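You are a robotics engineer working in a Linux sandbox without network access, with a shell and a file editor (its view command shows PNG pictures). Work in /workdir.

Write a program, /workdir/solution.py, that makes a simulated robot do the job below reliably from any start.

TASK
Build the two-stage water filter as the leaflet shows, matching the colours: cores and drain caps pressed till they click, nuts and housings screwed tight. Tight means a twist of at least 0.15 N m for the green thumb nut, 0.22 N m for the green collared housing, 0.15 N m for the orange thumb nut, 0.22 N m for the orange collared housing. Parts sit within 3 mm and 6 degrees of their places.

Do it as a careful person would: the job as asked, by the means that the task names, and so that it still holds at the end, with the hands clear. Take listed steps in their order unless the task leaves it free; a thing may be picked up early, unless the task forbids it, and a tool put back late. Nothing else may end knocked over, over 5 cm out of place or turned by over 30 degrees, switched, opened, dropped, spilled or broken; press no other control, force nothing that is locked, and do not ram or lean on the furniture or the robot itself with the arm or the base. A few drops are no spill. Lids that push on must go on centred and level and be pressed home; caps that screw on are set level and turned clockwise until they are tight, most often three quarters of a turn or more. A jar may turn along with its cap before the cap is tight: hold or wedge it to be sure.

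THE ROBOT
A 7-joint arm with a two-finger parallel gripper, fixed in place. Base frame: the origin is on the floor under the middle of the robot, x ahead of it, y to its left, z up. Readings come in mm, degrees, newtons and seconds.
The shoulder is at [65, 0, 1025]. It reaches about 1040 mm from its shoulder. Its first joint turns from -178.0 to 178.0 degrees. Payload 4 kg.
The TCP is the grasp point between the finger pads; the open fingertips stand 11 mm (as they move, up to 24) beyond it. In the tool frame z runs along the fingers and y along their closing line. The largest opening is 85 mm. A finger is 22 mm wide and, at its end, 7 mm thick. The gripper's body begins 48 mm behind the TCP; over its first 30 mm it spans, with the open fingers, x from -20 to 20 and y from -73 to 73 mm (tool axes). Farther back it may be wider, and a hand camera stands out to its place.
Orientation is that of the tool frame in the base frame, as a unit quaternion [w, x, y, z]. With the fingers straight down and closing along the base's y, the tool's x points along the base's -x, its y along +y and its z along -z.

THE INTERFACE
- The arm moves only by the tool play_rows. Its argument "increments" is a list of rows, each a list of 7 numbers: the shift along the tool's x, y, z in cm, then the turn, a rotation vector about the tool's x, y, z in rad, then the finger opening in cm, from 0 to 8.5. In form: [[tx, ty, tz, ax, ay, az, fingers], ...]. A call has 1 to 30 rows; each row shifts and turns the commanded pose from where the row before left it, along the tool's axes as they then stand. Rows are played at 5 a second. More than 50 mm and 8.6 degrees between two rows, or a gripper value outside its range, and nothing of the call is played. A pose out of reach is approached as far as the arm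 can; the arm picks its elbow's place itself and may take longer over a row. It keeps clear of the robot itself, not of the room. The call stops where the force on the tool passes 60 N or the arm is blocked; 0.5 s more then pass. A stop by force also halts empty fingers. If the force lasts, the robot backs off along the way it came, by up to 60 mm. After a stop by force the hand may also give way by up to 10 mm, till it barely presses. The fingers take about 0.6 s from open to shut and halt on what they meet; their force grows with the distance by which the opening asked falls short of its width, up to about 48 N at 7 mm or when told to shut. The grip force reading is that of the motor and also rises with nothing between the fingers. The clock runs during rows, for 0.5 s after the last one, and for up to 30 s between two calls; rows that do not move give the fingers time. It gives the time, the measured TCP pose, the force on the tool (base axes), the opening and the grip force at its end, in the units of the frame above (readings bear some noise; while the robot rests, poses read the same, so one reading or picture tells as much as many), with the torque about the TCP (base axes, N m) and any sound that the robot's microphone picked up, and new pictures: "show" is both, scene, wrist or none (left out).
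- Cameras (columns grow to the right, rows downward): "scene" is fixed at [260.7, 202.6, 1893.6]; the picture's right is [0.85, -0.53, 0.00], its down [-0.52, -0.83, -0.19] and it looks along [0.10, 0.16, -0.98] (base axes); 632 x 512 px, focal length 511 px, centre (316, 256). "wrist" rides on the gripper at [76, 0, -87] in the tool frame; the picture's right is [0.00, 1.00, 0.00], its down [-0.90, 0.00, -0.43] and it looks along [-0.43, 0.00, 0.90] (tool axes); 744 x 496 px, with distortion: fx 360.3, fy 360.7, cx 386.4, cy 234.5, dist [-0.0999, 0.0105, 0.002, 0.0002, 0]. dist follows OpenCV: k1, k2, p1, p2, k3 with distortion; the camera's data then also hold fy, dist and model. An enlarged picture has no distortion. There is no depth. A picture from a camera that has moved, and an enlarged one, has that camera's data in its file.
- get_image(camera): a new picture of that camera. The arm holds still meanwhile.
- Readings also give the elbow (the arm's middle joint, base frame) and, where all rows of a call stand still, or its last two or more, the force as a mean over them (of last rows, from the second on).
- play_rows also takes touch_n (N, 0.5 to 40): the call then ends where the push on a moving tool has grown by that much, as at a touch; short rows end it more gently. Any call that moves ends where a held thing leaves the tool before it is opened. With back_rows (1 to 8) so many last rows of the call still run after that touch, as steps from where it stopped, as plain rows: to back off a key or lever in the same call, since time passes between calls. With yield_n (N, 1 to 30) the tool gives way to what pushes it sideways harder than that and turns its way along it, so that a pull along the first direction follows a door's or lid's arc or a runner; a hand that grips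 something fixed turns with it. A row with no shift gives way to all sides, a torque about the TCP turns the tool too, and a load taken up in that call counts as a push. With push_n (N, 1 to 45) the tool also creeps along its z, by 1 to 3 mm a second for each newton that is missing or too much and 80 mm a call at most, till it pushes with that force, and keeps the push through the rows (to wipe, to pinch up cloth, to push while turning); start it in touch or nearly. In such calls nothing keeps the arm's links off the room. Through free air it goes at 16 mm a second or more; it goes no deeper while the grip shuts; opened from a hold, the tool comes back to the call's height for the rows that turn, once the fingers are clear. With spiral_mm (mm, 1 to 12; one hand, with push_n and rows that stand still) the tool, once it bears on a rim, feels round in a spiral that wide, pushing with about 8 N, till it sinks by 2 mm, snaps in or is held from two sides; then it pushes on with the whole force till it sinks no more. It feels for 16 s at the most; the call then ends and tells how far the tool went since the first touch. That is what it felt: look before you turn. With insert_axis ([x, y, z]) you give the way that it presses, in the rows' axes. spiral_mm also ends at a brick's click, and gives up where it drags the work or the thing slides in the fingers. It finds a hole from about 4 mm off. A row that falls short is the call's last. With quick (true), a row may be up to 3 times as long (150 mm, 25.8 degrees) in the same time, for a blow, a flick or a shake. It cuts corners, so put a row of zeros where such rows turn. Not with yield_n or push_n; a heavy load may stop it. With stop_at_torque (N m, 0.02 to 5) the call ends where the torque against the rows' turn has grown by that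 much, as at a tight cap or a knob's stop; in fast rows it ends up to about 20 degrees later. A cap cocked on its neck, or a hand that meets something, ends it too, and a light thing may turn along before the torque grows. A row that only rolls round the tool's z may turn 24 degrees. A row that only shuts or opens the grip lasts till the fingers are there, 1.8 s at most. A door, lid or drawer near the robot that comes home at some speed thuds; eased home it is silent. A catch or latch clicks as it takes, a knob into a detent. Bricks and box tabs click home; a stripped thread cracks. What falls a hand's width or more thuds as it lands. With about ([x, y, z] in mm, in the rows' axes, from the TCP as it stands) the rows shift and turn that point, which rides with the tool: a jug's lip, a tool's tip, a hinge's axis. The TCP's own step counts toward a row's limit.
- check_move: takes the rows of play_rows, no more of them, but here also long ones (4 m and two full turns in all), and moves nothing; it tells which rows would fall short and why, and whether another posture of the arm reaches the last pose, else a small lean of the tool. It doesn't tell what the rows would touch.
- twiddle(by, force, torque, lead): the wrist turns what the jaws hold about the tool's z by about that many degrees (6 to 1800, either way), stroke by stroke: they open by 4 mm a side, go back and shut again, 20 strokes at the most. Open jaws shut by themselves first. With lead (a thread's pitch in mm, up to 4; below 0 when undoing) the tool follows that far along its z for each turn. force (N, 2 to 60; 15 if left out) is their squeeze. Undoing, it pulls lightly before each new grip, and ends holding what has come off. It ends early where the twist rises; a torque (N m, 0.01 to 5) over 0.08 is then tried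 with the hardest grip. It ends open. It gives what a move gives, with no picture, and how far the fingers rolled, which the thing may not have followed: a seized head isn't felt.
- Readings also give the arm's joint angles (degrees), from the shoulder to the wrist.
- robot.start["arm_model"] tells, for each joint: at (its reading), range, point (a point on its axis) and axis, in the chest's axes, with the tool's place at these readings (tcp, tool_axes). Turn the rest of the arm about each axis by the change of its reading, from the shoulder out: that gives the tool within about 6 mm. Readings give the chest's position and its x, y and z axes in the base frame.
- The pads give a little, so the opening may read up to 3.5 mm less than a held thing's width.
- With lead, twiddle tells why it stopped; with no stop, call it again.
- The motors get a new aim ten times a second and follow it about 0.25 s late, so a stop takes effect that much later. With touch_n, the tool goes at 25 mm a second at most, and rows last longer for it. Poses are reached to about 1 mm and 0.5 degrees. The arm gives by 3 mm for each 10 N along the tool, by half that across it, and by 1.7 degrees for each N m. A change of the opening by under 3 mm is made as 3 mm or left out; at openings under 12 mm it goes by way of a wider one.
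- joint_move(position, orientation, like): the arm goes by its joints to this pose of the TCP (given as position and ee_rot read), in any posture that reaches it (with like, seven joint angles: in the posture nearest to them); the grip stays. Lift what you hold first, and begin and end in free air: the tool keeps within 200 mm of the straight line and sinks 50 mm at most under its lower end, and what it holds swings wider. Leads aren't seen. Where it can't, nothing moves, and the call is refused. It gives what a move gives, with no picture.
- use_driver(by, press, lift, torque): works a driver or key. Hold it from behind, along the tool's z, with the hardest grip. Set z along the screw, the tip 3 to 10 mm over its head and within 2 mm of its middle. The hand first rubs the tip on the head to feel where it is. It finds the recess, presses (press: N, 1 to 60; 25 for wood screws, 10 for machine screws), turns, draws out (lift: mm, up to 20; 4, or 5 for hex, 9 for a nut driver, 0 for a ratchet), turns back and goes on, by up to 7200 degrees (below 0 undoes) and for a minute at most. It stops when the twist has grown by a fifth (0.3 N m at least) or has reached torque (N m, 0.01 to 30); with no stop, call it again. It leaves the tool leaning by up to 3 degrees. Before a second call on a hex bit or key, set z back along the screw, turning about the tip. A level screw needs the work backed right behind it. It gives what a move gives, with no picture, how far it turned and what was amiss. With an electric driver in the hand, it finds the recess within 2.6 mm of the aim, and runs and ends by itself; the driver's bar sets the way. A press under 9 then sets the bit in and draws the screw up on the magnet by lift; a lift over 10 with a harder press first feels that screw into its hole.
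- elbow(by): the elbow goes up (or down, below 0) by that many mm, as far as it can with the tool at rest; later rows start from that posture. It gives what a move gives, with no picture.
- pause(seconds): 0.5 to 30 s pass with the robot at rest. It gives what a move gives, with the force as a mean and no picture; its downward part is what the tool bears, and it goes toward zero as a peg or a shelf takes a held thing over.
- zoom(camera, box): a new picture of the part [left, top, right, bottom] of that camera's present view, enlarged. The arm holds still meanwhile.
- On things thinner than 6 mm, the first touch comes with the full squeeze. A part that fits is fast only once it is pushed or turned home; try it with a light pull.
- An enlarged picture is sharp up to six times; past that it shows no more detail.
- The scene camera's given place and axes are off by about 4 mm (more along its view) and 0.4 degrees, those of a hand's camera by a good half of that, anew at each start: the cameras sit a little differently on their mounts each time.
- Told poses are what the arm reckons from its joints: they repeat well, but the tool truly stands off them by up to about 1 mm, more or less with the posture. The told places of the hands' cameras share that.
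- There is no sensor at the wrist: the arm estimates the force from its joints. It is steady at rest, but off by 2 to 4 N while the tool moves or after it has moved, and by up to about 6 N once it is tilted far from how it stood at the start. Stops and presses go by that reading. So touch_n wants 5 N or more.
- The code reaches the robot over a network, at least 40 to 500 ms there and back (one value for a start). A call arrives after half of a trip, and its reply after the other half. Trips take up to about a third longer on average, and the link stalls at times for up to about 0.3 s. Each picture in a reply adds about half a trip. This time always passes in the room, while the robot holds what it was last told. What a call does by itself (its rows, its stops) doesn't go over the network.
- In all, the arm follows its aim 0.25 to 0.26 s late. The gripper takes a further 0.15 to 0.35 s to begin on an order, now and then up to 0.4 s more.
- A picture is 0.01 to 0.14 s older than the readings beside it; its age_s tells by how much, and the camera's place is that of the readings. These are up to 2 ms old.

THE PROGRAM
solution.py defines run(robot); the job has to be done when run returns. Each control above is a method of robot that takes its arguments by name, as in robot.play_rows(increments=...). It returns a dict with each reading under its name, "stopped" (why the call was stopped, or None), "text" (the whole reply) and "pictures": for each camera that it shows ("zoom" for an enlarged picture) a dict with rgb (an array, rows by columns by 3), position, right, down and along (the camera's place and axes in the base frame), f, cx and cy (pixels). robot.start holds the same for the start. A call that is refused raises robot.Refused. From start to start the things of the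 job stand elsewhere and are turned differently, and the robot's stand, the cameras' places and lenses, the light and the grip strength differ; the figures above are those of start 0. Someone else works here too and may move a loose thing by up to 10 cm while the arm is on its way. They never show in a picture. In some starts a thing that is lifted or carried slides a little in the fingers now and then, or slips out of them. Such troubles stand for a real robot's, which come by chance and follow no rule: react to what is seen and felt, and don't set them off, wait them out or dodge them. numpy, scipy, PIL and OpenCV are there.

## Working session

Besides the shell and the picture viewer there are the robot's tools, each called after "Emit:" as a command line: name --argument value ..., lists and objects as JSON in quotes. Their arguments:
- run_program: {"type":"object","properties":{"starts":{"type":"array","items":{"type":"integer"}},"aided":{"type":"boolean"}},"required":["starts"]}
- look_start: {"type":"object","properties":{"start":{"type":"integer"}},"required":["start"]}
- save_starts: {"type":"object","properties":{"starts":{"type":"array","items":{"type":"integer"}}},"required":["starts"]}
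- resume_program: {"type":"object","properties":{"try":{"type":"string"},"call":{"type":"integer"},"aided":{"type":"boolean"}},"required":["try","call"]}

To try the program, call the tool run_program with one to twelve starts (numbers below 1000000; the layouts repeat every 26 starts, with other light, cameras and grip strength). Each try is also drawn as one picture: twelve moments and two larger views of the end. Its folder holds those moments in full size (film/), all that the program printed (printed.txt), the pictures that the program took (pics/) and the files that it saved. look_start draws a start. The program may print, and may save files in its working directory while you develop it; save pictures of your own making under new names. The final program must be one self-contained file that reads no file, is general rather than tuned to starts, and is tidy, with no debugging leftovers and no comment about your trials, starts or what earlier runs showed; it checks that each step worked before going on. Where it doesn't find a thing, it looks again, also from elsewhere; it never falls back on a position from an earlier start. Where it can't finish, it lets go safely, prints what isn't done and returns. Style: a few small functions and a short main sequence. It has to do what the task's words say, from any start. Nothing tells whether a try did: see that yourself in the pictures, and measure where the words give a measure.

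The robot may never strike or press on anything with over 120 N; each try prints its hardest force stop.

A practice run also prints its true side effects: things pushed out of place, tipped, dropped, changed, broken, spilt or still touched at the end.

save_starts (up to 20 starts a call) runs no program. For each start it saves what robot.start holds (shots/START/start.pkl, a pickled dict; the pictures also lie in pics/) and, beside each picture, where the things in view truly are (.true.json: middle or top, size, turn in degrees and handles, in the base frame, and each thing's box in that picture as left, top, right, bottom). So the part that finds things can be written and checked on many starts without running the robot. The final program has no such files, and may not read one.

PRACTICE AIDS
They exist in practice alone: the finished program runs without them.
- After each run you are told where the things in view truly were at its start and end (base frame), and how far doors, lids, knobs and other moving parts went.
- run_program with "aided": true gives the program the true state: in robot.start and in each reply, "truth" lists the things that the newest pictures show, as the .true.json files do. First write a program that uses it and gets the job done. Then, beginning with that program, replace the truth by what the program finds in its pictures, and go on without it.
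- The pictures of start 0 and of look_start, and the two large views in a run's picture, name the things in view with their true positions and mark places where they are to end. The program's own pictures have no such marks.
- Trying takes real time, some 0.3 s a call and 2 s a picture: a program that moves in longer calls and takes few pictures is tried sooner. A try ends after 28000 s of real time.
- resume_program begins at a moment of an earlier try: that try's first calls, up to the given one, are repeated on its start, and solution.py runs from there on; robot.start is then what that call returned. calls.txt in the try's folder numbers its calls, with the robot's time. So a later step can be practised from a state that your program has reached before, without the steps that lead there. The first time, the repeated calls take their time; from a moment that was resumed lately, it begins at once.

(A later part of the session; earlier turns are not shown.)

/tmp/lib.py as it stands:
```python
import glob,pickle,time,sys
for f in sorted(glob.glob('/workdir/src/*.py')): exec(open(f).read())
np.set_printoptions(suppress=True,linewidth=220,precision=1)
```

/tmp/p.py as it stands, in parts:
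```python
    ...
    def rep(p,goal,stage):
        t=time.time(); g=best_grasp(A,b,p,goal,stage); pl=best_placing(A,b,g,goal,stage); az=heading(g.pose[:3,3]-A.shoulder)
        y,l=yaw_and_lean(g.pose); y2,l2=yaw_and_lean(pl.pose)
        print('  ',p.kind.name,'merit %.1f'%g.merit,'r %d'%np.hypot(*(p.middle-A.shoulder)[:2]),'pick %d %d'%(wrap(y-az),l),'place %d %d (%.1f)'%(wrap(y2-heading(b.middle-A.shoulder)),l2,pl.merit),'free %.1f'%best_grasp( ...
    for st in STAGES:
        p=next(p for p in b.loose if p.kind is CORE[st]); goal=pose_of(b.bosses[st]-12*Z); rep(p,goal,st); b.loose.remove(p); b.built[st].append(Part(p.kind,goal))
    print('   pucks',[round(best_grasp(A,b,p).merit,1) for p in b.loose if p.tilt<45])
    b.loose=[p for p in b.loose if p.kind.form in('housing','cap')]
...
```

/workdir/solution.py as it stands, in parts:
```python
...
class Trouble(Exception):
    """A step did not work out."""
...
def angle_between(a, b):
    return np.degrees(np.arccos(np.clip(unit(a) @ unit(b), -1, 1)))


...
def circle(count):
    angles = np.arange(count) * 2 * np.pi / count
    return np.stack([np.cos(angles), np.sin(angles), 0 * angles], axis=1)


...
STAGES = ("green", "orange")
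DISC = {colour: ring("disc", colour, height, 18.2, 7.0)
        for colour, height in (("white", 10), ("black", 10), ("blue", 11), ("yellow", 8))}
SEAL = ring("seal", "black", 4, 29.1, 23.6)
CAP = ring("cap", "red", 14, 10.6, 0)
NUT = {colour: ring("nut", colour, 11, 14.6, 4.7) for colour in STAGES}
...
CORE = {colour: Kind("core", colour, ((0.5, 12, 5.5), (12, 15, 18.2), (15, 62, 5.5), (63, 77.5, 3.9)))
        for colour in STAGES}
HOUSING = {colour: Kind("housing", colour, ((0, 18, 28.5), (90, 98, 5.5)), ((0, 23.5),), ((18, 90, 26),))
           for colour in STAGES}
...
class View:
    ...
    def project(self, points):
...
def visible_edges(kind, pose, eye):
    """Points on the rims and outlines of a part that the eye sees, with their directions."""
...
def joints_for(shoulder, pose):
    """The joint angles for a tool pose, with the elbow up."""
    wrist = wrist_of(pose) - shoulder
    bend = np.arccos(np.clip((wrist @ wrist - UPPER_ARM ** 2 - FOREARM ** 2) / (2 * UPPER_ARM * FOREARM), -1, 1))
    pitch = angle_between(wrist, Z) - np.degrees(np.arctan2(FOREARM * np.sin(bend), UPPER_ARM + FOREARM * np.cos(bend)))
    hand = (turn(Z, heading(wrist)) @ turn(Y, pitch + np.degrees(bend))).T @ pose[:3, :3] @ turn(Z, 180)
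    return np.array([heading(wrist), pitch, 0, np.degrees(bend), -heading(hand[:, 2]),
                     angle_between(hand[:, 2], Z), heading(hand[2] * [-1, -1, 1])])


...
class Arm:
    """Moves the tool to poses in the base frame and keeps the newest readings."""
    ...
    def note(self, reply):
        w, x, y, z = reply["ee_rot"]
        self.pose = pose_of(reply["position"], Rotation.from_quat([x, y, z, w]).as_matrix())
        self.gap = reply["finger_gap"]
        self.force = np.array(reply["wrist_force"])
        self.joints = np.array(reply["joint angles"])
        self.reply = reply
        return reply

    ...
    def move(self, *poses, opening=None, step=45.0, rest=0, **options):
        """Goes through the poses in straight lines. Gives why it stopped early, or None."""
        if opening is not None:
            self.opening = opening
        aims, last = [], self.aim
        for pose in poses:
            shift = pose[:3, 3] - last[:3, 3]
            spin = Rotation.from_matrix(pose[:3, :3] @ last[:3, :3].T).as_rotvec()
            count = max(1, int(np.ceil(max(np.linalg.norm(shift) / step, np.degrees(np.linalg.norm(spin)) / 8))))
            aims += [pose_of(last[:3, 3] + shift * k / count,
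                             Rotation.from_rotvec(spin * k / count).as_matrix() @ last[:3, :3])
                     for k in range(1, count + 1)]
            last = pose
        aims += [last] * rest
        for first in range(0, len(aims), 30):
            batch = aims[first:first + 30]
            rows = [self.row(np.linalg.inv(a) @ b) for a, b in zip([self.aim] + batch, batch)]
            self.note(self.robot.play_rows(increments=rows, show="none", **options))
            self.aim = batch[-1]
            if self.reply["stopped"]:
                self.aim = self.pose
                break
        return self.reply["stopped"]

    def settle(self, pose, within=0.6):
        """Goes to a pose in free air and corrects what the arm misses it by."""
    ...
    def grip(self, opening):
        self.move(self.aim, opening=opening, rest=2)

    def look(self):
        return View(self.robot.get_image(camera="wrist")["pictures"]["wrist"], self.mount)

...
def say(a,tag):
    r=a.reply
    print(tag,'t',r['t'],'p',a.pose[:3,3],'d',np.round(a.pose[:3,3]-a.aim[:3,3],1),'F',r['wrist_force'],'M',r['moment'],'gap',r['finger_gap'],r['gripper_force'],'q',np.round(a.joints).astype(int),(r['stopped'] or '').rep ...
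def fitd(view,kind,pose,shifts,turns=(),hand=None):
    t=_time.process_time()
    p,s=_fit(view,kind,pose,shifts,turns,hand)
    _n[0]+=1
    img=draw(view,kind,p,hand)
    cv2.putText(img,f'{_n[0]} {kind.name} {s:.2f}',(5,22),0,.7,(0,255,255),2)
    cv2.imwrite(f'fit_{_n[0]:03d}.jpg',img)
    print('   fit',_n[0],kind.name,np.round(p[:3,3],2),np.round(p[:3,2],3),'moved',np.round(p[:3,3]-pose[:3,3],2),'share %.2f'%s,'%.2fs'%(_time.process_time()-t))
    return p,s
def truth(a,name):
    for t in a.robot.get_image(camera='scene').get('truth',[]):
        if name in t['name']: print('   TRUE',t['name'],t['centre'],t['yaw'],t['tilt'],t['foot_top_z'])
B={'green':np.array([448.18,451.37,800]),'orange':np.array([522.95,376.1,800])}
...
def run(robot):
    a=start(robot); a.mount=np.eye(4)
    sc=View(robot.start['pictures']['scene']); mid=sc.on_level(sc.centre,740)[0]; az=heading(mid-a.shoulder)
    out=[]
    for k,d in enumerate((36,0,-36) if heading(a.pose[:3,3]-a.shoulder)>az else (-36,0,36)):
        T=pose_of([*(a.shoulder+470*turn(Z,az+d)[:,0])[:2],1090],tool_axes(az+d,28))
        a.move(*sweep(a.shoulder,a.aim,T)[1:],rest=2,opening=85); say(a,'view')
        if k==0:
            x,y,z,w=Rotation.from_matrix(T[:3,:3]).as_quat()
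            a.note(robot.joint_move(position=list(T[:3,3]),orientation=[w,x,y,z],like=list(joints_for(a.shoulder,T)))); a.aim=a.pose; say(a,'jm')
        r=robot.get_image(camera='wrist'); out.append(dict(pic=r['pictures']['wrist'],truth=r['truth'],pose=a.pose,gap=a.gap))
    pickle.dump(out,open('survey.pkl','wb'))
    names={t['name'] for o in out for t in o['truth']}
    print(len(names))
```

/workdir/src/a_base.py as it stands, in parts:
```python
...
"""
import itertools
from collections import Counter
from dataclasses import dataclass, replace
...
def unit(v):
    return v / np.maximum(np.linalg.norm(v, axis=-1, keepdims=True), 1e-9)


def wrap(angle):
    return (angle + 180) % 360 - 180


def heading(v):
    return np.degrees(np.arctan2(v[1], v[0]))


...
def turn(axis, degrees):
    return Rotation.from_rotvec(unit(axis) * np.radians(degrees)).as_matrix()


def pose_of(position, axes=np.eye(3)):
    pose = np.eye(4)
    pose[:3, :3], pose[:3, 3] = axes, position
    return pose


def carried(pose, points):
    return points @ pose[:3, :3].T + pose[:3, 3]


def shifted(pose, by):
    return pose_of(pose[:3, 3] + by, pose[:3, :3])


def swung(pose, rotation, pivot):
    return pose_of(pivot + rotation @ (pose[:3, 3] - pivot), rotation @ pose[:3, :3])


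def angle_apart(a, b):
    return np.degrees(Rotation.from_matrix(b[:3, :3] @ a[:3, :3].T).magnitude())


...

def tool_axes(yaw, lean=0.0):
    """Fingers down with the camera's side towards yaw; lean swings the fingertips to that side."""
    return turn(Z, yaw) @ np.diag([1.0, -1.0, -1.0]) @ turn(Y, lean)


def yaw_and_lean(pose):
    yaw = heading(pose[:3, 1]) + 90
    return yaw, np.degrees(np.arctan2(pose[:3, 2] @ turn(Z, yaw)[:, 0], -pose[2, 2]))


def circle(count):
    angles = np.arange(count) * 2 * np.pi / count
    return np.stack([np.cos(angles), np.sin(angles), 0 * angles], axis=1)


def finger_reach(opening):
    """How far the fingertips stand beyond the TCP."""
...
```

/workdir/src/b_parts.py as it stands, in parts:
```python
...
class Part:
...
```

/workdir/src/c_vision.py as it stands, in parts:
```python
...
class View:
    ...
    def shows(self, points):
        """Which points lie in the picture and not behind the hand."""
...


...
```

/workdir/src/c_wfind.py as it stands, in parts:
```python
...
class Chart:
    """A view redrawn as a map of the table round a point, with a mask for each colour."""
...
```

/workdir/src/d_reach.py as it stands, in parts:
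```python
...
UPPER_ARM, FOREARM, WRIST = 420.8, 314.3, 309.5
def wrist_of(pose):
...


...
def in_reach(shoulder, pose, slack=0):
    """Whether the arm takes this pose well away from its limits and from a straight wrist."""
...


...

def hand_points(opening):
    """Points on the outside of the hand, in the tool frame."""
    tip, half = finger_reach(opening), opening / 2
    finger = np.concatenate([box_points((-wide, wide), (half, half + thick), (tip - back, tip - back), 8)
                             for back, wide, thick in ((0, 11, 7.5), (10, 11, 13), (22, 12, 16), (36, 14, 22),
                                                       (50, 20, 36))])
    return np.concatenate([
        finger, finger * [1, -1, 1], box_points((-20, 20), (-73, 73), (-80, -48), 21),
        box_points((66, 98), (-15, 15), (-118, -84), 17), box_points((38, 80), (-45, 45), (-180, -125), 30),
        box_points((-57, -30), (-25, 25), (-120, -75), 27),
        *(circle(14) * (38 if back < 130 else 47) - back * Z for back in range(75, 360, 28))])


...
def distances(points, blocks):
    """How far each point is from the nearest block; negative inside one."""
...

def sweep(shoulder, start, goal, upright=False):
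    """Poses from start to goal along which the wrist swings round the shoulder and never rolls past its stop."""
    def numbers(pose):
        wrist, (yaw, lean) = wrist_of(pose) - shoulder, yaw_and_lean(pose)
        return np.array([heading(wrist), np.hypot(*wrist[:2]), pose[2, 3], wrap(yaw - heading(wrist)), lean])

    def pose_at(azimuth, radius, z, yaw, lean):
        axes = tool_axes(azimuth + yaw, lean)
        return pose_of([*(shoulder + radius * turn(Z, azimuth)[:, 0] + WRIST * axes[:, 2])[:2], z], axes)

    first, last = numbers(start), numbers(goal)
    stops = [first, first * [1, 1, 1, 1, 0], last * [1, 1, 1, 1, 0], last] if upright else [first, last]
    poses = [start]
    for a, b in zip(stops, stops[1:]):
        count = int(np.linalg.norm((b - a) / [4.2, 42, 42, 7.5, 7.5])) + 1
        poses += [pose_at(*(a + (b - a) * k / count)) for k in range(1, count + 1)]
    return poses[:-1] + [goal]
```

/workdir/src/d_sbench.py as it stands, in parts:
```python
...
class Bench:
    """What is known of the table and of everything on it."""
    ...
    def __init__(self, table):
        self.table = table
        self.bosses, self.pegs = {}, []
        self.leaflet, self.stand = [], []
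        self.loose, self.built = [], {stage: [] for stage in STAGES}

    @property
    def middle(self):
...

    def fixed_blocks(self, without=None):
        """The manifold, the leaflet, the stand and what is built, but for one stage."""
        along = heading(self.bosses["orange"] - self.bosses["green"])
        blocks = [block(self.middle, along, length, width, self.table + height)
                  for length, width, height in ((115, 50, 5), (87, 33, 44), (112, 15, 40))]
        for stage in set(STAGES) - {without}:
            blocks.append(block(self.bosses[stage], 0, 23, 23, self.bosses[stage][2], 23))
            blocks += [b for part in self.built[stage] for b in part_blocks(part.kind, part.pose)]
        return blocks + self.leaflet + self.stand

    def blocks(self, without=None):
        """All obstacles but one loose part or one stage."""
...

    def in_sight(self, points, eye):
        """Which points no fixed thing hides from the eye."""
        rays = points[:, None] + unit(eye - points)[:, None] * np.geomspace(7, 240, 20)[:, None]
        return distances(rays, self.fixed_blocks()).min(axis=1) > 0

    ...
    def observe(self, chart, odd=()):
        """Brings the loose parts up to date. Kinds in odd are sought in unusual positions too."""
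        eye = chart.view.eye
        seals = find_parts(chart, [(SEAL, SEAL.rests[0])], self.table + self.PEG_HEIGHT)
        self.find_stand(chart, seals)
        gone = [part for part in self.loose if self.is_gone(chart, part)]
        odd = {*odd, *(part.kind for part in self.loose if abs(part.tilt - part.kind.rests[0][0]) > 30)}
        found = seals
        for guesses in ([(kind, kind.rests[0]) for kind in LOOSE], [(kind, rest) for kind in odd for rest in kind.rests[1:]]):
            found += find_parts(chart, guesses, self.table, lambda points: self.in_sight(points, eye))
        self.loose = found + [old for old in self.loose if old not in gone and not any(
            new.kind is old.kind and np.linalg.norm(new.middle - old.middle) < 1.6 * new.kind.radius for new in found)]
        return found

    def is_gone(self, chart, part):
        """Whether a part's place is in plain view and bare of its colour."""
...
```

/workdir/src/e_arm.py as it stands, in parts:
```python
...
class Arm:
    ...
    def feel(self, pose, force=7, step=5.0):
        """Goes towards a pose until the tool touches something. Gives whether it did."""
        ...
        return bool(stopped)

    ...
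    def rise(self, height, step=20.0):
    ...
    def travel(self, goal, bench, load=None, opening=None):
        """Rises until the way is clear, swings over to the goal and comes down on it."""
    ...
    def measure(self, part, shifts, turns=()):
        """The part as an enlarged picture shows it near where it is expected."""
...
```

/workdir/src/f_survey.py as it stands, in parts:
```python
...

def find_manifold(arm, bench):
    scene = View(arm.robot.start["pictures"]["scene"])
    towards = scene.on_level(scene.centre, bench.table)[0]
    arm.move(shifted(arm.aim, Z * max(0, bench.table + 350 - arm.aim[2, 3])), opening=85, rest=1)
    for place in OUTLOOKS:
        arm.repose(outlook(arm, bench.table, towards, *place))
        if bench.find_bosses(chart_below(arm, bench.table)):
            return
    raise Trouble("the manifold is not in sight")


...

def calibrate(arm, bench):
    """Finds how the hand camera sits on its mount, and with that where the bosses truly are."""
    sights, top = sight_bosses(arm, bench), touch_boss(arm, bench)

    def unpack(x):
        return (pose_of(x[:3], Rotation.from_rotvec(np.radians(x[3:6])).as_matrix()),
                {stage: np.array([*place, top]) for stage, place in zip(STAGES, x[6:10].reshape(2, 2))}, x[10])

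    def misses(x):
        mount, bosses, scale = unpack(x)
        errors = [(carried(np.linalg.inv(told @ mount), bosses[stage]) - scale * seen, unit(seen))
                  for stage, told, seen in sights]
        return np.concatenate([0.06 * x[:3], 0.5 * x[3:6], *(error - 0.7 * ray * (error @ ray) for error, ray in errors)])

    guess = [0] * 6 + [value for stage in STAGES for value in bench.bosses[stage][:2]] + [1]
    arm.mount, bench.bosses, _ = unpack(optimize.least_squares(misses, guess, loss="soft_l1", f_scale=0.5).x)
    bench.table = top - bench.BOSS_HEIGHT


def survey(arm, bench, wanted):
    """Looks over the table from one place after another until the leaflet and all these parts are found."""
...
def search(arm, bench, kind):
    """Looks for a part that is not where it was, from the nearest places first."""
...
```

View /tmp/m.png

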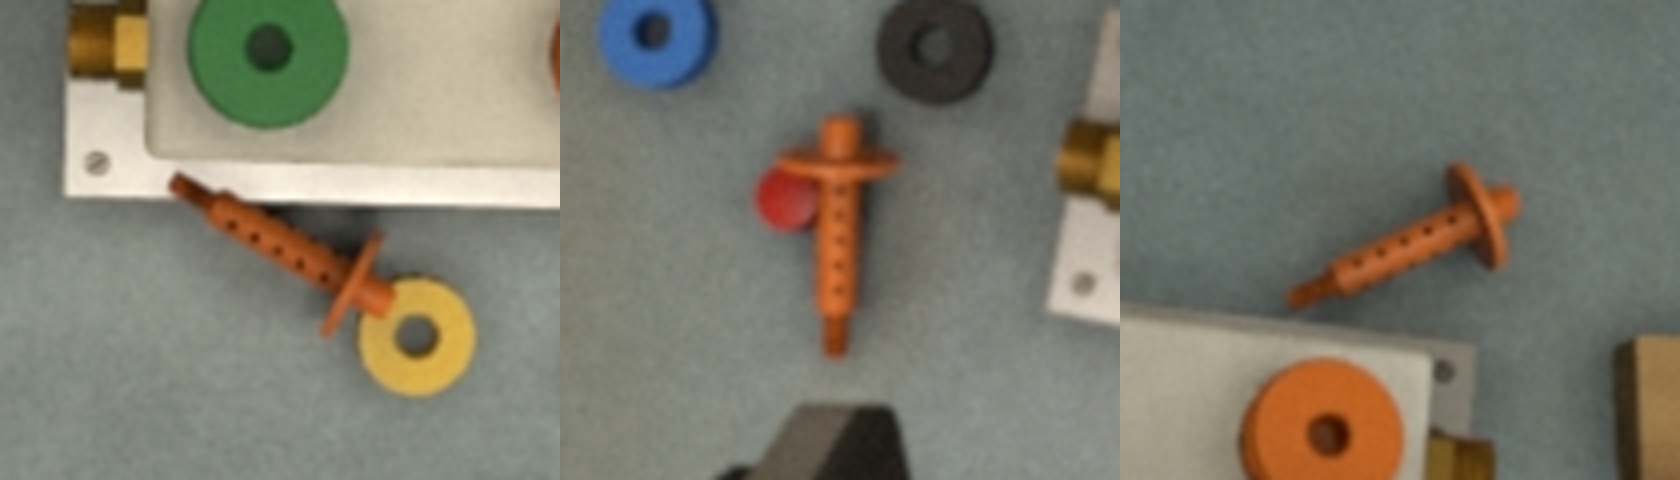

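```bash
cd /workdir; cat > src/g_plan.py <<'E'
# ---------------------------------------------------------------- choosing grasps

HOVER, AMPLE_ROOM = 70, 6
# Where the fingers may take a part, best first: a height on its axis, and how far the fingertips go past that.
STANDING_HOLDS = {"seal": [(-1.5, 0)], "core": [(38, 0)], "housing": [(62, 0)], "disc": [(1.5, 0), (5, 0)],
                  "nut": [(1.5, 0), (5, 0)], "cap": [(4, 0), (8, 0)]}
LYING_HOLDS = {"core": [(38, 6.5), (46, 5), (31, 5), (55, 4), (30, 3)], "housing": [(50, 14), (62, 9), (40, 9), (72, 6)],
               "disc": [(4, 8)], "nut": [(5, 8)], "cap": [(8, 6)]}


@dataclass
class Grasp:
    part: Part
    pose: np.ndarray
    width: float
    opening: float
    strain: float = 0.0
    merit: float = -100.0

    @property
    def held(self):
        """The part in the tool's frame."""
        return Part(self.part.kind, np.linalg.inv(self.pose) @ self.part.pose)


def ways_to_take(part):
    """Orientations of the tool that close across a part's axis: the part turned to match, the axes and their strain."""
    if part.tilt < 45:
        for yaw, lean in itertools.product(range(0, 360, 10), (0, 6, -6, 12, -12, 18, 24, 30)):
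            yield part, tool_axes(yaw, lean), abs(lean) / 2
        return
    for roll in (0, 12, -12, 24, -24):
        rolled = turn(part.pose[:3, 2], roll)
        for flip, lean in itertools.product((0, 180), range(-60, 61, 6)):
            yield (Part(part.kind, swung(part.pose, rolled, part.middle)),
                   rolled @ tool_axes(heading(part.pose[:3, 2]) + flip, lean), abs(lean) / 40 + abs(roll) / 6)


def grasps(part, table):
    holds = (STANDING_HOLDS if part.tilt < 45 else LYING_HOLDS)[part.kind.form]
    for turned, axes, strain in ways_to_take(part):
        for (rank, (along, past)), spare in itertools.product(enumerate(holds), (11, 6)):
            width = next(2 * r for low, high, r in part.kind.solids + part.kind.glass if low <= max(along, 0) <= high)
            point, droop = carried(part.pose, along * Z), 11 * abs(axes[2, 0]) + (width / 2 + 10) * abs(axes[2, 1])
            if part.tilt < 45:
                point = point + droop * Z + 12 * axes[:, 2] * [1, 1, 0]
            past = min(past, (point[2] - droop - table - 1.5) / -axes[2, 2])
            if past > 2 or part.tilt < 45:
                yield Grasp(turned, pose_of(point - axes[:, 2] * (finger_reach(width) - past), axes), width,
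                            width + spare, strain + 1.5 * rank + (11 - spare) / 2)


def best_of(arm, options, room_for):
    """The grasp with the most room for the least strain. Its merit is below 0 if none will do."""
    rated = []
    for grasp in options:
        yaw = yaw_lean_roll(grasp.pose)[0] - heading(grasp.pose[:3, 3] - arm.shoulder)
        rated.append((1 + (grasp.strain + abs(wrap(yaw)) / 60 + angle_apart(arm.pose, grasp.pose) / 45) / 15, grasp))
    best = Grasp(None, None, 0, 0)
    for burden, grasp in sorted(rated, key=lambda rating: rating[0]):
        if AMPLE_ROOM / burden <= best.merit:
            break
        room = min(room_for(grasp), AMPLE_ROOM)
        best = max(best, replace(grasp, merit=min(room, room / burden)), key=lambda grasp: grasp.merit)
    return best


def room_for_hand(arm, bench, grasp, without):
    """How many mm the open hand has to spare in a grasp."""
    if not (in_reach(arm.shoulder, grasp.pose) and in_reach(arm.shoulder, shifted(grasp.pose, HOVER * Z), 8)):
        return -100
    hand = hand_points(grasp.opening)
    points, body = carried(grasp.pose, hand), hand[:, 2] < -40
    return min((distances(points, bench.blocks(without)) - 0.5 - 5 * body).min(), points[body, 2].min() - bench.table - 8)


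def best_placing(arm, bench, grasp, goal, stage=None):
    """The same grasp with its part at a goal, turned about the vertical as suits the hand best."""
    there = Part(grasp.part.kind, goal)
    pose = goal @ np.linalg.inv(grasp.held.pose)
    options = [replace(grasp, part=Part(there.kind, swung(goal, spin, there.middle)), pose=swung(pose, spin, there.middle))
               for spin in (turn(Z, angle) for angle in range(0, 360, 10)) if pose[2, 2] < -0.1]
    return best_of(arm, options, lambda placing: room_for_hand(arm, bench, placing, stage))


def best_grasp(arm, bench, part, goal=None, stage=None):
    """The best grasp of a loose part; with a goal, one that also has room there."""
    placings = {}

    def room_for(grasp):
        room = room_for_hand(arm, bench, grasp, part)
        if goal is None or room < 0:
            return room
        hold = tuple(np.round(grasp.held.pose[:3, 2:] * [20, 0.1]).ravel())
        if hold not in placings:
            placing = best_placing(arm, bench, grasp, goal, stage)
            placings[hold] = room_for_hand(arm, bench, placing, stage) if placing.part else -100
        return min(room, placings[hold])

    return best_of(arm, grasps(part, bench.table), room_for)


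E
python3 - <<'E'
p='/workdir/src/a_base.py'; s=open(p).read()
a=s.index('def tool_axes'); b=s.index('def circle')
s=s[:a]+'''def tool_axes(yaw, lean=0.0, roll=0.0):
    """Fingers down with the camera's side towards yaw; lean swings the fingertips to that side, roll to its left."""
    return turn(Z, yaw) @ turn(X, 180 + roll) @ turn(Y, lean)


def yaw_lean_roll(pose):
    yaw, roll = heading(pose[:3, 1]) + 90, -np.degrees(np.arcsin(pose[2, 1]))
    ahead, _, down = pose[:3, 2] @ tool_axes(yaw, 0, roll)
    return yaw, np.degrees(np.arctan2(ahead, down)), roll


'''+s[b:]
s=s.replace('''    return Rotation.from_rotvec(unit(axis) * np.radians(degrees)).as_matrix()''','''    return cv2.Rodrigues(unit(axis) * np.radians(degrees))[0]''')
s=s.replace('''    return np.degrees(Rotation.from_matrix(b[:3, :3] @ a[:3, :3].T).magnitude())''','''    return np.degrees(np.arccos(np.clip((np.sum(a[:3, :3] * b[:3, :3]) - 1) / 2, -1, 1)))''')
s=s.replace("import itertools\n","import functools\nimport itertools\n")
open(p,'w').write(s)
p='/workdir/src/d_reach.py'; s=open(p).read()
a=s.index('def sweep')
s=s[:a]+'''def sweep(shoulder, start, goal, upright=False):
    """Poses from start to goal along which the wrist swings round the shoulder and never rolls past its stop."""
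    def numbers(pose):
        wrist, (yaw, lean, roll) = wrist_of(pose) - shoulder, yaw_lean_roll(pose)
        return np.array([heading(wrist), np.hypot(*wrist[:2]), pose[2, 3], wrap(yaw - heading(wrist)), lean, roll])

    def pose_at(azimuth, radius, z, yaw, lean, roll):
        axes = tool_axes(azimuth + yaw, lean, roll)
        return pose_of([*(shoulder + radius * turn(Z, azimuth)[:, 0] + WRIST * axes[:, 2])[:2], z], axes)

    first, last, level = numbers(start), numbers(goal), [1, 1, 1, 1, 0, 0]
    stops = [first, first * level, last * level, last] if upright else [first, last]
    poses = [start]
    for a, b in zip(stops, stops[1:]):
        count = int(np.linalg.norm((b - a) / [3.6, 42, 42, 7.5, 6, 6])) + 1
        poses += [pose_at(*(a + (b - a) * k / count)) for k in range(1, count + 1)]
    return poses[:-1] + [goal]


'''
s=s.replace('def hand_points(opening)','@functools.lru_cache(64)\ndef hand_points(opening)')
open(p,'w').write(s)
s=open('/tmp/p.py').read().replace('y,l=yaw_and_lean(g.pose); y2,l2=yaw_and_lean(pl.pose)','y,l,r=yaw_lean_roll(g.pose); y2,l2,_=yaw_lean_roll(pl.pose)').replace("'pick %d %d'%(wrap(y-az),l)","'pick %d %d %d'%(wrap(y-az),l,r),'strain %.1f'%g.strain,g.opening").replace("pl=best_placing(A,b,g,goal,stage);","g=g if g.merit>0 else best_grasp(A,b,p); pl=best_placing(A,b,g,goal,stage); pl=pl if pl.part else replace(g,merit=-100);").replace("round(best_grasp(A,b,p).merit,1) for p in b.loose if p.tilt<45","(round(float(g.merit),1),int(g.strain*2)) for p in b.loose if p.tilt<45 for g in [best_grasp(A,b,p)] if g.merit<5.2")
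open('/tmp/p.py','w').write(s)
E
python3 /tmp/p.py 0 1 2 3 4 5
```

```text
start 0 manifold [483.  416.2 800. ]
   green core merit 4.7 r 438 pick 72 -24 0 strain 0.6 22.4 place -54 79 (4.9) free 4.9 0.2s
   orange core merit 3.5 r 677 pick 124 -24 11 strain 5.6 22.4 place 65 79 (3.7) free 5.3 0.7s
   pucks [(4.8, 6), (3.7, 18), (4.1, 12), (4.1, 12)]
   green housing merit 5.6 r 738 pick -12 6 0 strain 0.1 63 place -47 6 (-100.0) free 5.6 0.8s
   orange housing merit 5.0 r 483 pick 67 18 0 strain 0.5 63 place -104 -74 (4.6) free 5.2 0.3s
start 1 manifold [445.1 305.  800. ]
   green core merit 5.9 r 700 pick 3 0 0 strain 0.0 22.4 place -16 0 (-100.0) free 5.9 0.6s
   orange core merit 2.1 r 426 pick 69 -25 -23 strain 7.6 22.4 place 71 79 (3.4) free 3.2 1.6s
   pucks []
   green housing merit 4.9 r 403 pick 32 12 11 strain 2.3 63 place 91 -80 (4.2) free 5.7 0.3s
   orange housing merit 4.0 r 795 pick 84 12 -23 strain 4.3 63 place -128 -80 (3.7) free 4.1 0.3s
start 2 manifold [485.6 343.7 800. ]
   green core merit 4.8 r 425 pick -42 24 0 strain 2.1 22.4 place 101 -79 (4.2) free 5.4 0.3s
   orange core merit 5.9 r 716 pick -7 0 0 strain 0.0 22.4 place -17 0 (-100.0) free 5.9 0.6s
   pucks []
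   green housing merit 5.8 r 745 pick 9 6 0 strain 0.1 63 place -9 6 (-100.0) free 5.8 0.7s
   orange housing merit 4.3 r 757 pick -72 12 11 strain 2.3 63 place -128 -80 (4.0) free 4.4 0.3s
start 3 manifold [448.1 374.1 800. ]
   green core merit 5.9 r 676 pick -12 0 0 strain 0.0 22.4 place -14 0 (-100.0) free 5.9 0.7s
   orange core merit 3.0 r 657 pick 179 -25 -23 strain 7.6 22.4 place 66 79 (3.4) free 5.9 0.6s
   pucks [(4.1, 12)]
   green housing merit 5.1 r 491 pick 72 12 0 strain 0.3 63 place 96 -80 (4.6) free 5.2 0.3s
   orange housing merit 5.2 r 775 pick 54 24 0 strain 0.6 63 place -83 -68 (4.7) free 5.2 0.3s
start 4 manifold [340.2 414.7 800. ]
   green core merit 5.2 r 503 pick -32 -24 0 strain 0.6 22.4 place -75 79 (4.7) free 5.4 0.2s
   orange core merit 0.1 r 528 pick 152 -36 0 strain 2.4 22.4 place 64 66 (4.3) free 4.1 1.0s
   pucks [(3.8, 15), (4.7, 6)]
   green housing merit 5.8 r 690 pick -16 0 0 strain 0.0 63 place -40 0 (-100.0) free 5.8 0.8s
   orange housing merit 4.6 r 593 pick -4 18 11 strain 4.0 63 place -85 -74 (4.0) free 5.9 0.4s
start 5 manifold [484.6 255.3 800. ]
   green core merit 4.3 r 615 pick 157 -24 0 strain 0.6 22.4 place -71 79 (4.7) free 5.5 0.4s
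   orange core merit 4.6 r 408 pick -40 -24 11 strain 2.6 22.4 place 78 79 (4.2) free 5.5 0.3s
   pucks [(4.2, 12), (3.2, 24), (4.9, 6), (4.7, 6), (4.9, 6)]
   green housing merit 5.1 r 354 pick 83 12 0 strain 0.3 63 place 98 -80 (4.6) free 5.3 0.3s
   orange housing merit 5.1 r 562 pick 67 -12 0 strain 0.3 63 place 78 80 (4.7) free 5.2 0.3s
```

```bash
cd /workdir; python3 - <<'E'
p='/workdir/src/g_plan.py'; s=open(p).read()
a=s.index('    for roll in (0, 12'); b=s.index('def grasps')
s=s[:a]+'''    for roll, flip, lean in itertools.product((0, 12, -12, 24, -24), (0, 180), range(-60, 61, 6)):
        rolled = turn(part.pose[:3, 2], roll)
        axes = rolled @ tool_axes(heading(part.pose[:3, 2]) + flip, lean)
        strain = (lean / 40) ** 2 + (min(angle_between(axes[:, 2], -part.pose[:3, 2]), 90) / 40) ** 2 - 2.5 + abs(roll) / 6
        yield Part(part.kind, swung(part.pose, rolled, part.middle)), axes, strain


'''+s[b:]
s=s.replace('''def best_grasp(''','''def better_place(arm, bench, grasp, goal, stage):
    """A placing on free table from which a part can be taken straight to its goal."""
    spots = bench.free_spots(arm.shoulder)
    for spot, towards in itertools.product(spots, (90, -90, 60, -60, 120, -120)):
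        spin = turn(Z, heading(spot - arm.shoulder) + towards - heading(grasp.part.pose[:3, 2]))
        part = Part(grasp.part.kind, swung(grasp.part.pose, spin, grasp.part.middle))
        part.pose[:2, 3] += (spot - part.middle)[:2]
        placing = replace(grasp, part=part, pose=part.pose @ np.linalg.inv(grasp.held.pose))
        if room_for_hand(arm, bench, placing, None) > 3 and best_grasp(arm, bench, part, goal, stage).merit > 3:
            return placing
    raise Trouble(f"there is no free place to turn the {grasp.part.kind.name} round")


def best_grasp(''')
open(p,'w').write(s)
p='/workdir/src/d_sbench.py'; s=open(p).read()
s=s.replace('''    def in_sight(''','''    def free_spots(self, shoulder):
        """The roomiest places within easy reach, among the things that were seen on the table."""
        grid = self.middle * [1, 1, 0] + [[x, y, self.table] for x in range(-330, 331, 22) for y in range(-330, 331, 22)]
        walls = ConvexHull(np.array(self.ground)[:, :2]).equations
        inside = (grid[:, :2] @ walls[:, :2].T + walls[:, 2]).max(axis=1) < -10
        stretch = np.abs(np.linalg.norm((grid - shoulder)[:, :2], axis=1) - 500)
        worth = np.minimum(distances(grid, self.blocks()), 110) - 0.1 * stretch - 1000 * ~inside
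        spots = []
        for spot in grid[np.argsort(-worth)[:np.sum(worth > 30)]]:
            if all(np.linalg.norm(spot - other) > 60 for other in spots):
                spots.append(spot)
        return spots[:6]

    def in_sight(''')
s=s.replace("        self.loose, self.built = [], {stage: [] for stage in STAGES}\n","        self.loose, self.built = [], {stage: [] for stage in STAGES}\n        self.ground = []\n")
s=s.replace("        return found\n\n    def is_gone","        self.ground += [part.middle for part in found]\n        return found\n\n    def is_gone")
s=s.replace('''        """The manifold, the leaflet, the stand and what is built, but for one stage."""
''','''        """The manifold, the leaflet, the stand and what is built, but for one stage."""
        if not self.bosses:
            return []
''') if False else s
s+="\n\n"
open(p,'w').write(s)
E
cat > src/h_handle.py <<'E'
# ---------------------------------------------------------------- taking and placing

FELT_SQUEEZE = 3.5


def sight(arm, bench, part):
    """Looks at a part from close by and brings its pose up to date. Gives None if it is no longer there."""
    bench.observe(Chart(arm.look(), np.array([*part.middle[:2], bench.table + 5])))
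    near = [other for other in bench.loose if other.kind is part.kind and np.linalg.norm(other.middle - part.middle) < 30]
    if not near:
        return None
    part = near[0]
    axis = part.pose[:3, 2]
    seen = arm.measure(part, [2 * X, 2 * Y, 0.4 * Z], [3 * Z, np.cross(axis, Z)] if part.tilt > 45 else [])
    if seen.score < 0.6:
        bench.loose.remove(part)
        return None
    part.pose = seen.pose
    return part


def plan_grasp(arm, bench, part, goal, stage):
    """A grasp that serves at the goal too; failing that, and with less merit, one that only lifts the part."""
    grasp = best_grasp(arm, bench, part, goal, stage)
    if grasp.merit < 1.5:
        grasp = best_grasp(arm, bench, part)
        grasp.merit = min(grasp.merit, grasp.merit / 4)
    return grasp


def approach(arm, bench, kind, goal=None, stage=None):
    """Hovers over the part of a kind that is easiest to take. Gives the part and its grasp."""
    for _ in range(5):
        if not any(part.kind is kind for part in bench.loose):
            search(arm, bench, kind)
        part, grasp = max(((part, plan_grasp(arm, bench, part, goal, stage)) for part in bench.loose if part.kind is kind),
                          key=lambda option: option[1].merit)
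        if grasp.part is None:
            raise Trouble(f"the {kind.name} is out of reach")
        arm.travel(shifted(grasp.pose, HOVER * Z), bench, opening=85)
        part = sight(arm, bench, part)
        if part:
            grasp = plan_grasp(arm, bench, part, goal, stage)
            if grasp.merit < -1:
                raise Trouble(f"the fingers have no room at the {kind.name}")
            return part, grasp
    raise Trouble(f"the {kind.name} is not where it was seen")


def come_down(arm, bench, grasp):
    """Brings the open fingers round a part."""
    above = shifted(grasp.pose, 45 * Z)
    if angle_apart(arm.aim, above) > 15:
        arm.travel(above, bench, opening=grasp.opening)
    arm.settle(above, opening=grasp.opening)
    if arm.feel(grasp.pose, force=8) and arm.pose[2, 3] > grasp.pose[2, 3] + 2:
        raise Trouble(f"the fingers met something at the {grasp.part.kind.name}")


def take(arm, bench, part, grasp):
    come_down(arm, bench, grasp)
    arm.grip(grasp.width - FELT_SQUEEZE if part.kind is DISC["white"] else 0)
    if abs(arm.gap - grasp.width + 1) > 4.5:
        raise Trouble(f"the fingers missed the {part.kind.name}")
    bench.loose.remove(part)
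    grasp.pose = arm.pose
    arm.rise(25, step=10)


def release(arm, grasp):
    arm.grip(grasp.opening)
    arm.rise(HOVER)


def set_down(arm, bench, grasp, placing):
    arm.travel(shifted(placing.pose, 20 * Z), bench, grasp.held)
    arm.feel(shifted(placing.pose, -2 * Z), force=6, step=3)
    bench.loose.append(placing.part)
    release(arm, grasp)


def fetch(arm, bench, kind, goal, stage):
    """Takes a part so that it can be brought to its goal; one that lies awkwardly is first laid better."""
    for _ in range(3):
        part, grasp = approach(arm, bench, kind, goal, stage)
        take(arm, bench, part, grasp)
        if best_placing(arm, bench, grasp, goal, stage).merit > 0:
            return grasp
        set_down(arm, bench, grasp, better_place(arm, bench, grasp, goal, stage))
    raise Trouble(f"the {kind.name} cannot be held as its place needs")


def in_hand(arm, grasp):
    """The grasp as it is now, for the part may have slid in the fingers."""
    x, y, z = arm.pose[:3, :3].T
    expected = Part(grasp.part.kind, arm.pose @ grasp.held.pose)
    for slide in (1, 3):
        seen = arm.measure(expected, [2 * slide * x, 0.5 * y, 1.5 * slide * z],
                           [3 * slide * y, 0.7 * np.cross(y, expected.pose[:3, 2])])
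        if seen.score > 0.7:
            return replace(grasp, part=seen, pose=arm.pose)
    raise Trouble(f"the {expected.kind.name} cannot be made out in the fingers")


def aligned(grasp, goal):
    """The tool pose that brings a held part to a goal with the least turning."""
    axis, origin = grasp.part.pose[:3, 2], grasp.part.pose[:3, 3]
    turned = swung(grasp.pose, turn(np.cross(axis, goal[:3, 2]), angle_between(axis, goal[:3, 2])), origin)
    return shifted(turned, goal[:3, 3] - origin)


def deliver(arm, bench, grasp, goal, stage):
    """Lowers a held part onto its stage until it bears. Gives how far it ends above its goal."""
    lift = bench.top_of(stage) - goal[2, 3]
    for _ in range(3):
        placing = best_placing(arm, bench, grasp, goal, stage)
        if placing.merit < 0:
            raise Trouble(f"the hand has no room to place the {grasp.part.kind.name}")
        arm.travel(shifted(placing.pose, (lift + 20) * Z), bench, grasp.held)
        grasp = in_hand(arm, grasp)
        if grasp.part.tilt < 8:
            break
    pose = aligned(grasp, goal)
    arm.settle(shifted(pose, (lift + 5) * Z), within=0.4)
    arm.feel(shifted(pose, -1.5 * Z))
    return arm.pose[2, 3] - pose[2, 3]


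def on_stage(arm, kind, goal, give=2.0):
    """The part as it sits at or near its goal."""
    return arm.measure(Part(kind, goal), [X, Y, give * Z], [1.5 * X, 1.5 * Y])


E
cat > src/i_seal.py <<'E'
# ---------------------------------------------------------------- seals

PINCH_RADIUS, PINCH_OPENING = 25, 20


def tip_seal(arm, bench, grasp):
    """Lays one side of a seal on top of its peg, where its wall can be pinched. Gives the seal as it then lies."""
    come_down(arm, bench, grasp)
    arm.grip(grasp.width - 6)
    low = grasp.pose[:3, 1]
    rotation, pivot = turn(np.cross(Z, low), 7), grasp.part.pose[:3, 3] + PINCH_RADIUS * low
    tipped = swung(arm.aim, rotation, pivot)
    arm.move(tipped, tipped, shifted(tipped, 4.5 * low), step=2, rest=1)
    release(arm, grasp)
    expected = Part(SEAL, shifted(swung(grasp.part.pose, rotation, pivot), 4.5 * low - 1.5 * Z))
    return arm.measure(expected, [1.5 * X, 1.5 * Y, Z], [4 * X, 4 * Y])


def pinch_seal(arm, bench, seal, side):
    """Takes a seal by its wall on one side."""
    yaw = min((heading(side) + 90, heading(side) - 90), key=lambda yaw: abs(wrap(yaw - yaw_lean_roll(arm.pose)[0])))
    wall = seal.pose[:3, 3] + PINCH_RADIUS * side
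    pose = pose_of(wall + finger_reach(PINCH_OPENING) * Z, tool_axes(yaw))
    arm.settle(shifted(pose, 15 * Z), opening=PINCH_OPENING)
    arm.feel(shifted(pose, -8 * Z), force=6, step=2)
    arm.rise(0.7)
    arm.grip(0)
    if not 5 < arm.gap < 11:
        raise Trouble("the fingers missed the seal's wall")
    level = pose_of(arm.pose[:3, 3] - finger_reach(arm.gap) * Z - PINCH_RADIUS * side)
    grasp = Grasp(Part(SEAL, level), arm.pose, arm.gap, PINCH_OPENING)
    arm.rise(25, step=8)
    return grasp


def drop_seal(arm, bench, grasp, stage):
    """Hooks the seal's far side over the boss and lets go of its near side, so that it falls round the boss."""
    top = bench.bosses[stage]
    placing = best_placing(arm, bench, grasp, pose_of(top), stage)
    arm.travel(shifted(placing.pose, 25 * Z), bench, grasp.held)
    x, y, z = arm.pose[:3, :3].T
    seal = arm.measure(Part(SEAL, arm.pose @ grasp.held.pose), [2 * x, 0.7 * y, 1.5 * z], [5 * x, 3 * y, ])
    if seal.score < 0.6:
        raise Trouble("the seal cannot be made out in the fingers")
    far = unit((seal.middle - arm.pose[:3, 3]) * [1, 1, 0])
    pose = aligned(replace(grasp, part=seal, pose=arm.pose), pose_of(top + 0.7 * far, turn(np.cross(Z, far), 6)))
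    arm.settle(shifted(pose, 6 * Z), within=0.4)
    arm.feel(shifted(pose, -5 * Z), force=6, step=2)
    arm.move(shifted(arm.aim, Z - 0.7 * far), rest=1)
    release(arm, replace(grasp, opening=16))


def fit_seal(arm, bench, stage):
    part, grasp = approach(arm, bench, SEAL)
    seal = tip_seal(arm, bench, grasp)
    bench.loose.remove(part)
    grasp = pinch_seal(arm, bench, seal, unit(-seal.pose[:3, 2] * [1, 1, 0]))
    drop_seal(arm, bench, grasp, stage)
    arm.grip(85)
    seal = on_stage(arm, SEAL, pose_of(bench.bosses[stage] - 16 * Z), 4)
    bench.built[stage].append(seal)


E
python3 - <<'E'
p='/workdir/src/d_sbench.py'; s=open(p).read()
s=s.replace('''    def fixed_blocks(''','''    def top_of(self, stage):
        return max([self.bosses[stage][2]] + [part.pose[2, 3] + part.kind.length for part in self.built[stage]])

    def fixed_blocks(''')
open(p,'w').write(s)
E
cat > dev.py <<'E'
# ---- development hooks
import time as _time, pickle as _pickle, base64 as _b64, traceback as _tb, zlib as _zlib
np.set_printoptions(suppress=True,linewidth=220,precision=1)
_n=[0]; _calls=[0]; _last={}; _quiet=[0]; _logf=open('log.txt','w')
def log(*a): print(*a,file=_logf,flush=True)
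def both(*a): print(*a); log(*a)
class Logged:
    def __init__(s,r): s._r=r; s.start=r.start; s.Refused=r.Refused
    def __getattr__(s,name):
        def call(**k):
            _calls[0]+=1
            r=getattr(s._r,name)(**k)
            _last.update(r)
            if name not in('zoom','get_image'):
                o={a:b for a,b in k.items() if a not in('increments','show','position','orientation','like')}
                st=(r['stopped'] or '').replace('the force on the tool changed by as much as was asked; the commanded pose now lies on the row\x27s line, as far along as the tool got','TOUCH')
                log('   ',_calls[0],name[:4],len(k.get('increments',[])),o or '','t',r['t'],r['position'],'F',r['wrist_force'],'gap',r['finger_gap'],r['gripper_force'],'q',np.round(r['joint angles']).astype(int),st[:260],r.get('heard',''))
                if name=='twiddle' or 'spiral_mm' in k: log('        ',r['text'].replace('\n',' | ')[:900])
            return r
        return call
def draw(view,kind,pose,img=None,col=(255,0,255)):
    img=view.rgb[:,:,::-1].copy() if img is None else img
    P,_=visible_edges(kind,pose,view.eye)
    for u,v in view.project(P[view.shows(P)]): cv2.circle(img,(int(round(u)),int(round(v))),1,col,-1)
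    return img
_fit=fit
def fit(view,kind,pose,shifts,turns=()):
    p,s=_fit(view,kind,pose,shifts,turns)
    if not np.any(view.distortion):
        _n[0]+=1
        img=draw(view,kind,p)
        cv2.putText(img,f'{_n[0]} {kind.name} {s:.2f}',(5,22),0,.7,(0,255,255),2)
        cv2.imwrite(f'fit_{_n[0]:03d}.jpg',img)
        log('      fit',_n[0],kind.name,p[:3,3],'tilt %.1f'%angle_between(p[:3,2],Z),'moved',p[:3,3]-pose[:3,3],'%.1fdeg'%angle_between(p[:3,2],pose[:3,2]),'share %.2f'%s)
    return p,s
def trace(*names):
    for name in names:
        def wrapped(*a,_f=globals()[name],_name=name,**k):
            log(' >',_name,*[getattr(x,'name',x) for x in a if isinstance(x,(Kind,str))]); t=_time.process_time()
            try: r=_f(*a,**k)
            except Trouble as e: log(' !',_name,e); raise
            g=r[1] if isinstance(r,tuple) and len(r)==2 else r
            if isinstance(g,Grasp) and g.part is not None: log(' <',_name,'merit %.1f'%g.merit,'ylr',np.array(yaw_lean_roll(g.pose)),'held',g.held.pose[:3,3],'cpu %.1f'%(_time.process_time()-t))
            elif isinstance(r,float): log(' <',_name,'%.1f'%r)
            return r
        globals()[name]=wrapped
def truth(arm,name,camera='wrist'):
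    for t in arm.robot.get_image(camera=camera).get('truth',[]):
        if name in t['name']: both('   TRUE',t['name'],t['centre'],t['tilt'],t['foot_top_z'])
def save(arm,bench,tag):
    P=lambda L:[(p.kind.name,p.pose) for p in L]
    d=dict(vars(bench),loose=P(bench.loose),built={s:P(L) for s,L in bench.built.items()})
    _pickle.dump((d,arm.mount,arm.shoulder,arm.camera_in_tool,{k:v for k,v in arm.wide.items() if k!='rgb'},_calls[0]),open(f'state_{tag}.pkl','wb'))
    log('== saved',tag,'call',_calls[0],'t',_last.get('t'))
def restore(robot,blob):
    d,mount,shoulder,cam,wide,_calls[0]=_pickle.loads(_zlib.decompress(_b64.b64decode(blob)))
    K={k.name:k for k in LOOSE}; P=lambda L:[Part(K[n],p) for n,p in L]
    bench=Bench(740); vars(bench).update(d,loose=P(d['loose']),built={s:P(L) for s,L in d['built'].items()})
    arm=Arm.__new__(Arm); arm.robot,arm.mount,arm.shoulder,arm.camera_in_tool=robot,mount,shoulder,cam
    arm.wide=dict(wide,rgb=np.zeros((496,744,3),np.uint8)); arm.sounds=[]; arm.note(robot.start); arm.opening=arm.gap
    return arm,bench
trace(*[n for n in ('find_manifold','calibrate','survey','search','approach','take','set_down','fetch','in_hand','deliver','tip_seal','pinch_seal','drop_seal','sight') if n in globals()])
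E
cat > build.py <<'E'
import sys,glob,zlib,base64,pickle
src=''.join(open(f).read().rstrip('\n')+'\n\n\n' for f in sorted(glob.glob('/workdir/src/*.py')))
if len(sys.argv)>1:
    src+=open('/workdir/dev.py').read()
    if len(sys.argv)>2:
        raw=open(sys.argv[2],'rb').read(); print('resume at call',pickle.loads(raw)[-1])
        src+='STATE=%r\n'%base64.b64encode(zlib.compress(raw))
    else: src+='STATE=None\n'
    src+=open(sys.argv[1]).read()
src=src.rstrip('\n')+'\n'
compile(src,'solution.py','exec'); open('/workdir/solution.py','w').write(src)
E
cat > exp.py <<'E'
ALL=[SEAL,SEAL,*CORE.values(),*(DISC[c] for s in STAGES for c in STACKS[s]),*NUT.values(),*HOUSING.values(),CAP,CAP]
def run(robot):
    robot=Logged(robot)
    arm,bench=Arm(robot),Bench(740)
    find_manifold(arm,bench); calibrate(arm,bench)
    both(bench.bosses,arm.mount[:3,3],np.degrees(Rotation.from_matrix(arm.mount[:3,:3]).as_rotvec())*10)
    survey(arm,bench,ALL); both(len(bench.loose)); save(arm,bench,'survey')
    for s in STAGES:
        try: fit_seal(arm,bench,s)
        except Trouble as e: both(e); break
        truth(arm,'seal'); save(arm,bench,'seal'+s)
E
python3 build.py exp.py; python3 - <<'E'
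exec(open('/tmp/lib.py').read())
print(yaw_lean_roll(pose_of(X,tool_axes(30,20,10))), tool_axes(0,0,10)[:,2])
E
```

```text
(np.float64(29.999999999999993), np.float64(20.0), np.float64(10.000000000000007)) [ 0.   0.2 -1. ]
```

Emit:
run_program --starts '[0,5]' --aided true

```text
start 0: the program ran to its end; ended at 119 s after 60 calls; force stops 0; side effects: filter b seal is still touched; picture: runs/017_start0/film.png
truly, at the start (base frame, mm): housing seal middle [605.0, 243.0, 760.0], turned -39.0 degrees; white felt pad middle [243.0, 544.0, 745.0], turned 120.0 degrees; black carbon disc middle [223.0, 736.0, 745.0], turned -144.0 degrees; white felt pad middle [219.0, 644.0, 745.0], turned 17.0 degrees; black carbon disc middle [186.0, 502.0, 745.0], turned 137.0 degrees; white felt pad middle [255.0, 398.0, 745.0], turned -39.0 degrees; housing seal middle [677.0, 185.0, 760.0], turned -39.0 degrees; yellow strainer disc middle [70.0, 609.0, 744.0], turned -139.0 degrees; blue softener ring middle [88.0, 697.0, 746.0], turned 117.0 degrees; blue softener ring middle [319.0, 726.0, 746.0], turned -118.0 degrees; blue softener ring middle [390.0, 567.0, 746.0], turned -130.0 degrees; yellow strainer disc middle [427.0, 620.0, 744.0], turned -119.0 degrees; green core tube middle [338.0, 336.0, 752.0], turned 160.0 degrees; green thumb nut middle [471.0, 536.0, 745.0], turned -48.0 degrees; green collared housing middle [787.0, 122.0, 768.0], turned -3.0 degrees; red drain cap middle [768.0, 353.0, 747.0], turned -109.0 degrees
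truly, at the end (base frame, mm): housing seal middle [447.0, 451.0, 791.0], turned -37.0 degrees; white felt pad middle [243.0, 544.0, 745.0], turned 120.0 degrees; black carbon disc middle [223.0, 736.0, 745.0], turned -144.0 degrees; white felt pad middle [219.0, 644.0, 745.0], turned 17.0 degrees; black carbon disc middle [186.0, 502.0, 745.0], turned 137.0 degrees; white felt pad middle [255.0, 398.0, 745.0], turned -39.0 degrees; housing seal middle [682.0, 184.0, 762.0], turned -39.0 degrees; yellow strainer disc middle [70.0, 609.0, 744.0], turned -139.0 degrees; blue softener ring middle [88.0, 697.0, 746.0], turned 117.0 degrees; blue softener ring middle [319.0, 726.0, 746.0], turned -118.0 degrees; blue softener ring middle [390.0, 567.0, 746.0], turned -130.0 degrees; yellow strainer disc middle [427.0, 620.0, 744.0], turned -119.0 degrees; green core tube middle [338.0, 336.0, 752.0], turned 160.0 degrees; green thumb nut middle [471.0, 536.0, 745.0], turned -48.0 degrees; green collared housing middle [787.0, 122.0, 768.0], turned -3.0 degrees; red drain cap middle [768.0, 353.0, 747.0], turned -109.0 degrees
{'green': array([448.3, 451.4, 800. ]), 'orange': array([522.9, 376.2, 800. ])} [ 2.1  0.1 -1.1] [-3.1  0.6 -0.2]
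20
   TRUE housing seal [447.0, 451.0, 791.0] 8 [783.0, 798.0]
   TRUE housing seal [677.0, 185.0, 760.0] 0 [758.0, 762.0]
the arm stopped in row 7: the held thing left the tool; the commanded pose is now the measured one

start 5: the program ran to its end; ended at 116 s after 46 calls; force stops 0; side effects: filter a seal is still touched; picture: runs/017_start5/film.png
truly, at the start (base frame, mm): housing seal middle [457.0, 93.0, 760.0], turned -92.0 degrees; white felt pad middle [364.0, 484.0, 745.0], turned -54.0 degrees; black carbon disc middle [622.0, 635.0, 745.0], turned -25.0 degrees; white felt pad middle [599.0, 559.0, 745.0], turned -35.0 degrees; black carbon disc middle [425.0, 580.0, 745.0], turned -83.0 degrees; white felt pad middle [602.0, 251.0, 745.0], turned 176.0 degrees; housing seal middle [454.0, 1.0, 760.0], turned -92.0 degrees; yellow strainer disc middle [498.0, 595.0, 744.0], turned 88.0 degrees; blue softener ring middle [637.0, 370.0, 746.0], turned -172.0 degrees; blue softener ring middle [332.0, 377.0, 746.0], turned 5.0 degrees; blue softener ring middle [443.0, 503.0, 746.0], turned -87.0 degrees; yellow strainer disc middle [526.0, 446.0, 744.0], turned -7.0 degrees; green core tube middle [673.0, 17.0, 752.0], turned 93.0 degrees; green thumb nut middle [337.0, 85.0, 745.0], turned 163.0 degrees; green collared housing middle [390.0, -120.0, 768.0], turned -118.0 degrees; red drain cap middle [603.0, 470.0, 747.0], turned 78.0 degrees
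truly, at the end (base frame, mm): housing seal middle [458.0, 90.0, 763.0], turned -92.0 degrees; white felt pad middle [364.0, 484.0, 745.0], turned -54.0 degrees; black carbon disc middle [622.0, 635.0, 745.0], turned -25.0 degrees; white felt pad middle [599.0, 559.0, 745.0], turned -35.0 degrees; black carbon disc middle [425.0, 580.0, 745.0], turned -83.0 degrees; white felt pad middle [602.0, 251.0, 745.0], turned 176.0 degrees; housing seal middle [454.0, 2.0, 760.0], turned -92.0 degrees; yellow strainer disc middle [498.0, 595.0, 744.0], turned 88.0 degrees; blue softener ring middle [637.0, 370.0, 746.0], turned -172.0 degrees; blue softener ring middle [332.0, 377.0, 746.0], turned 5.0 degrees; blue softener ring middle [443.0, 503.0, 746.0], turned -87.0 degrees; yellow strainer disc middle [526.0, 446.0, 744.0], turned -7.0 degrees; green core tube middle [673.0, 17.0, 752.0], turned 93.0 degrees; green thumb nut middle [337.0, 85.0, 745.0], turned 163.0 degrees; green collared housing middle [390.0, -120.0, 768.0], turned -118.0 degrees; red drain cap middle [603.0, 470.0, 747.0], turned 78.0 degrees
{'green': array([484.1, 304.8, 799.9]), 'orange': array([484.1, 198.9, 799.9])} [ 0.2  1.7 -3.9] [-0.7  2.   0.2]
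21
the arm stopped in row 7: the held thing left the tool; the commanded pose is now the measured one
```

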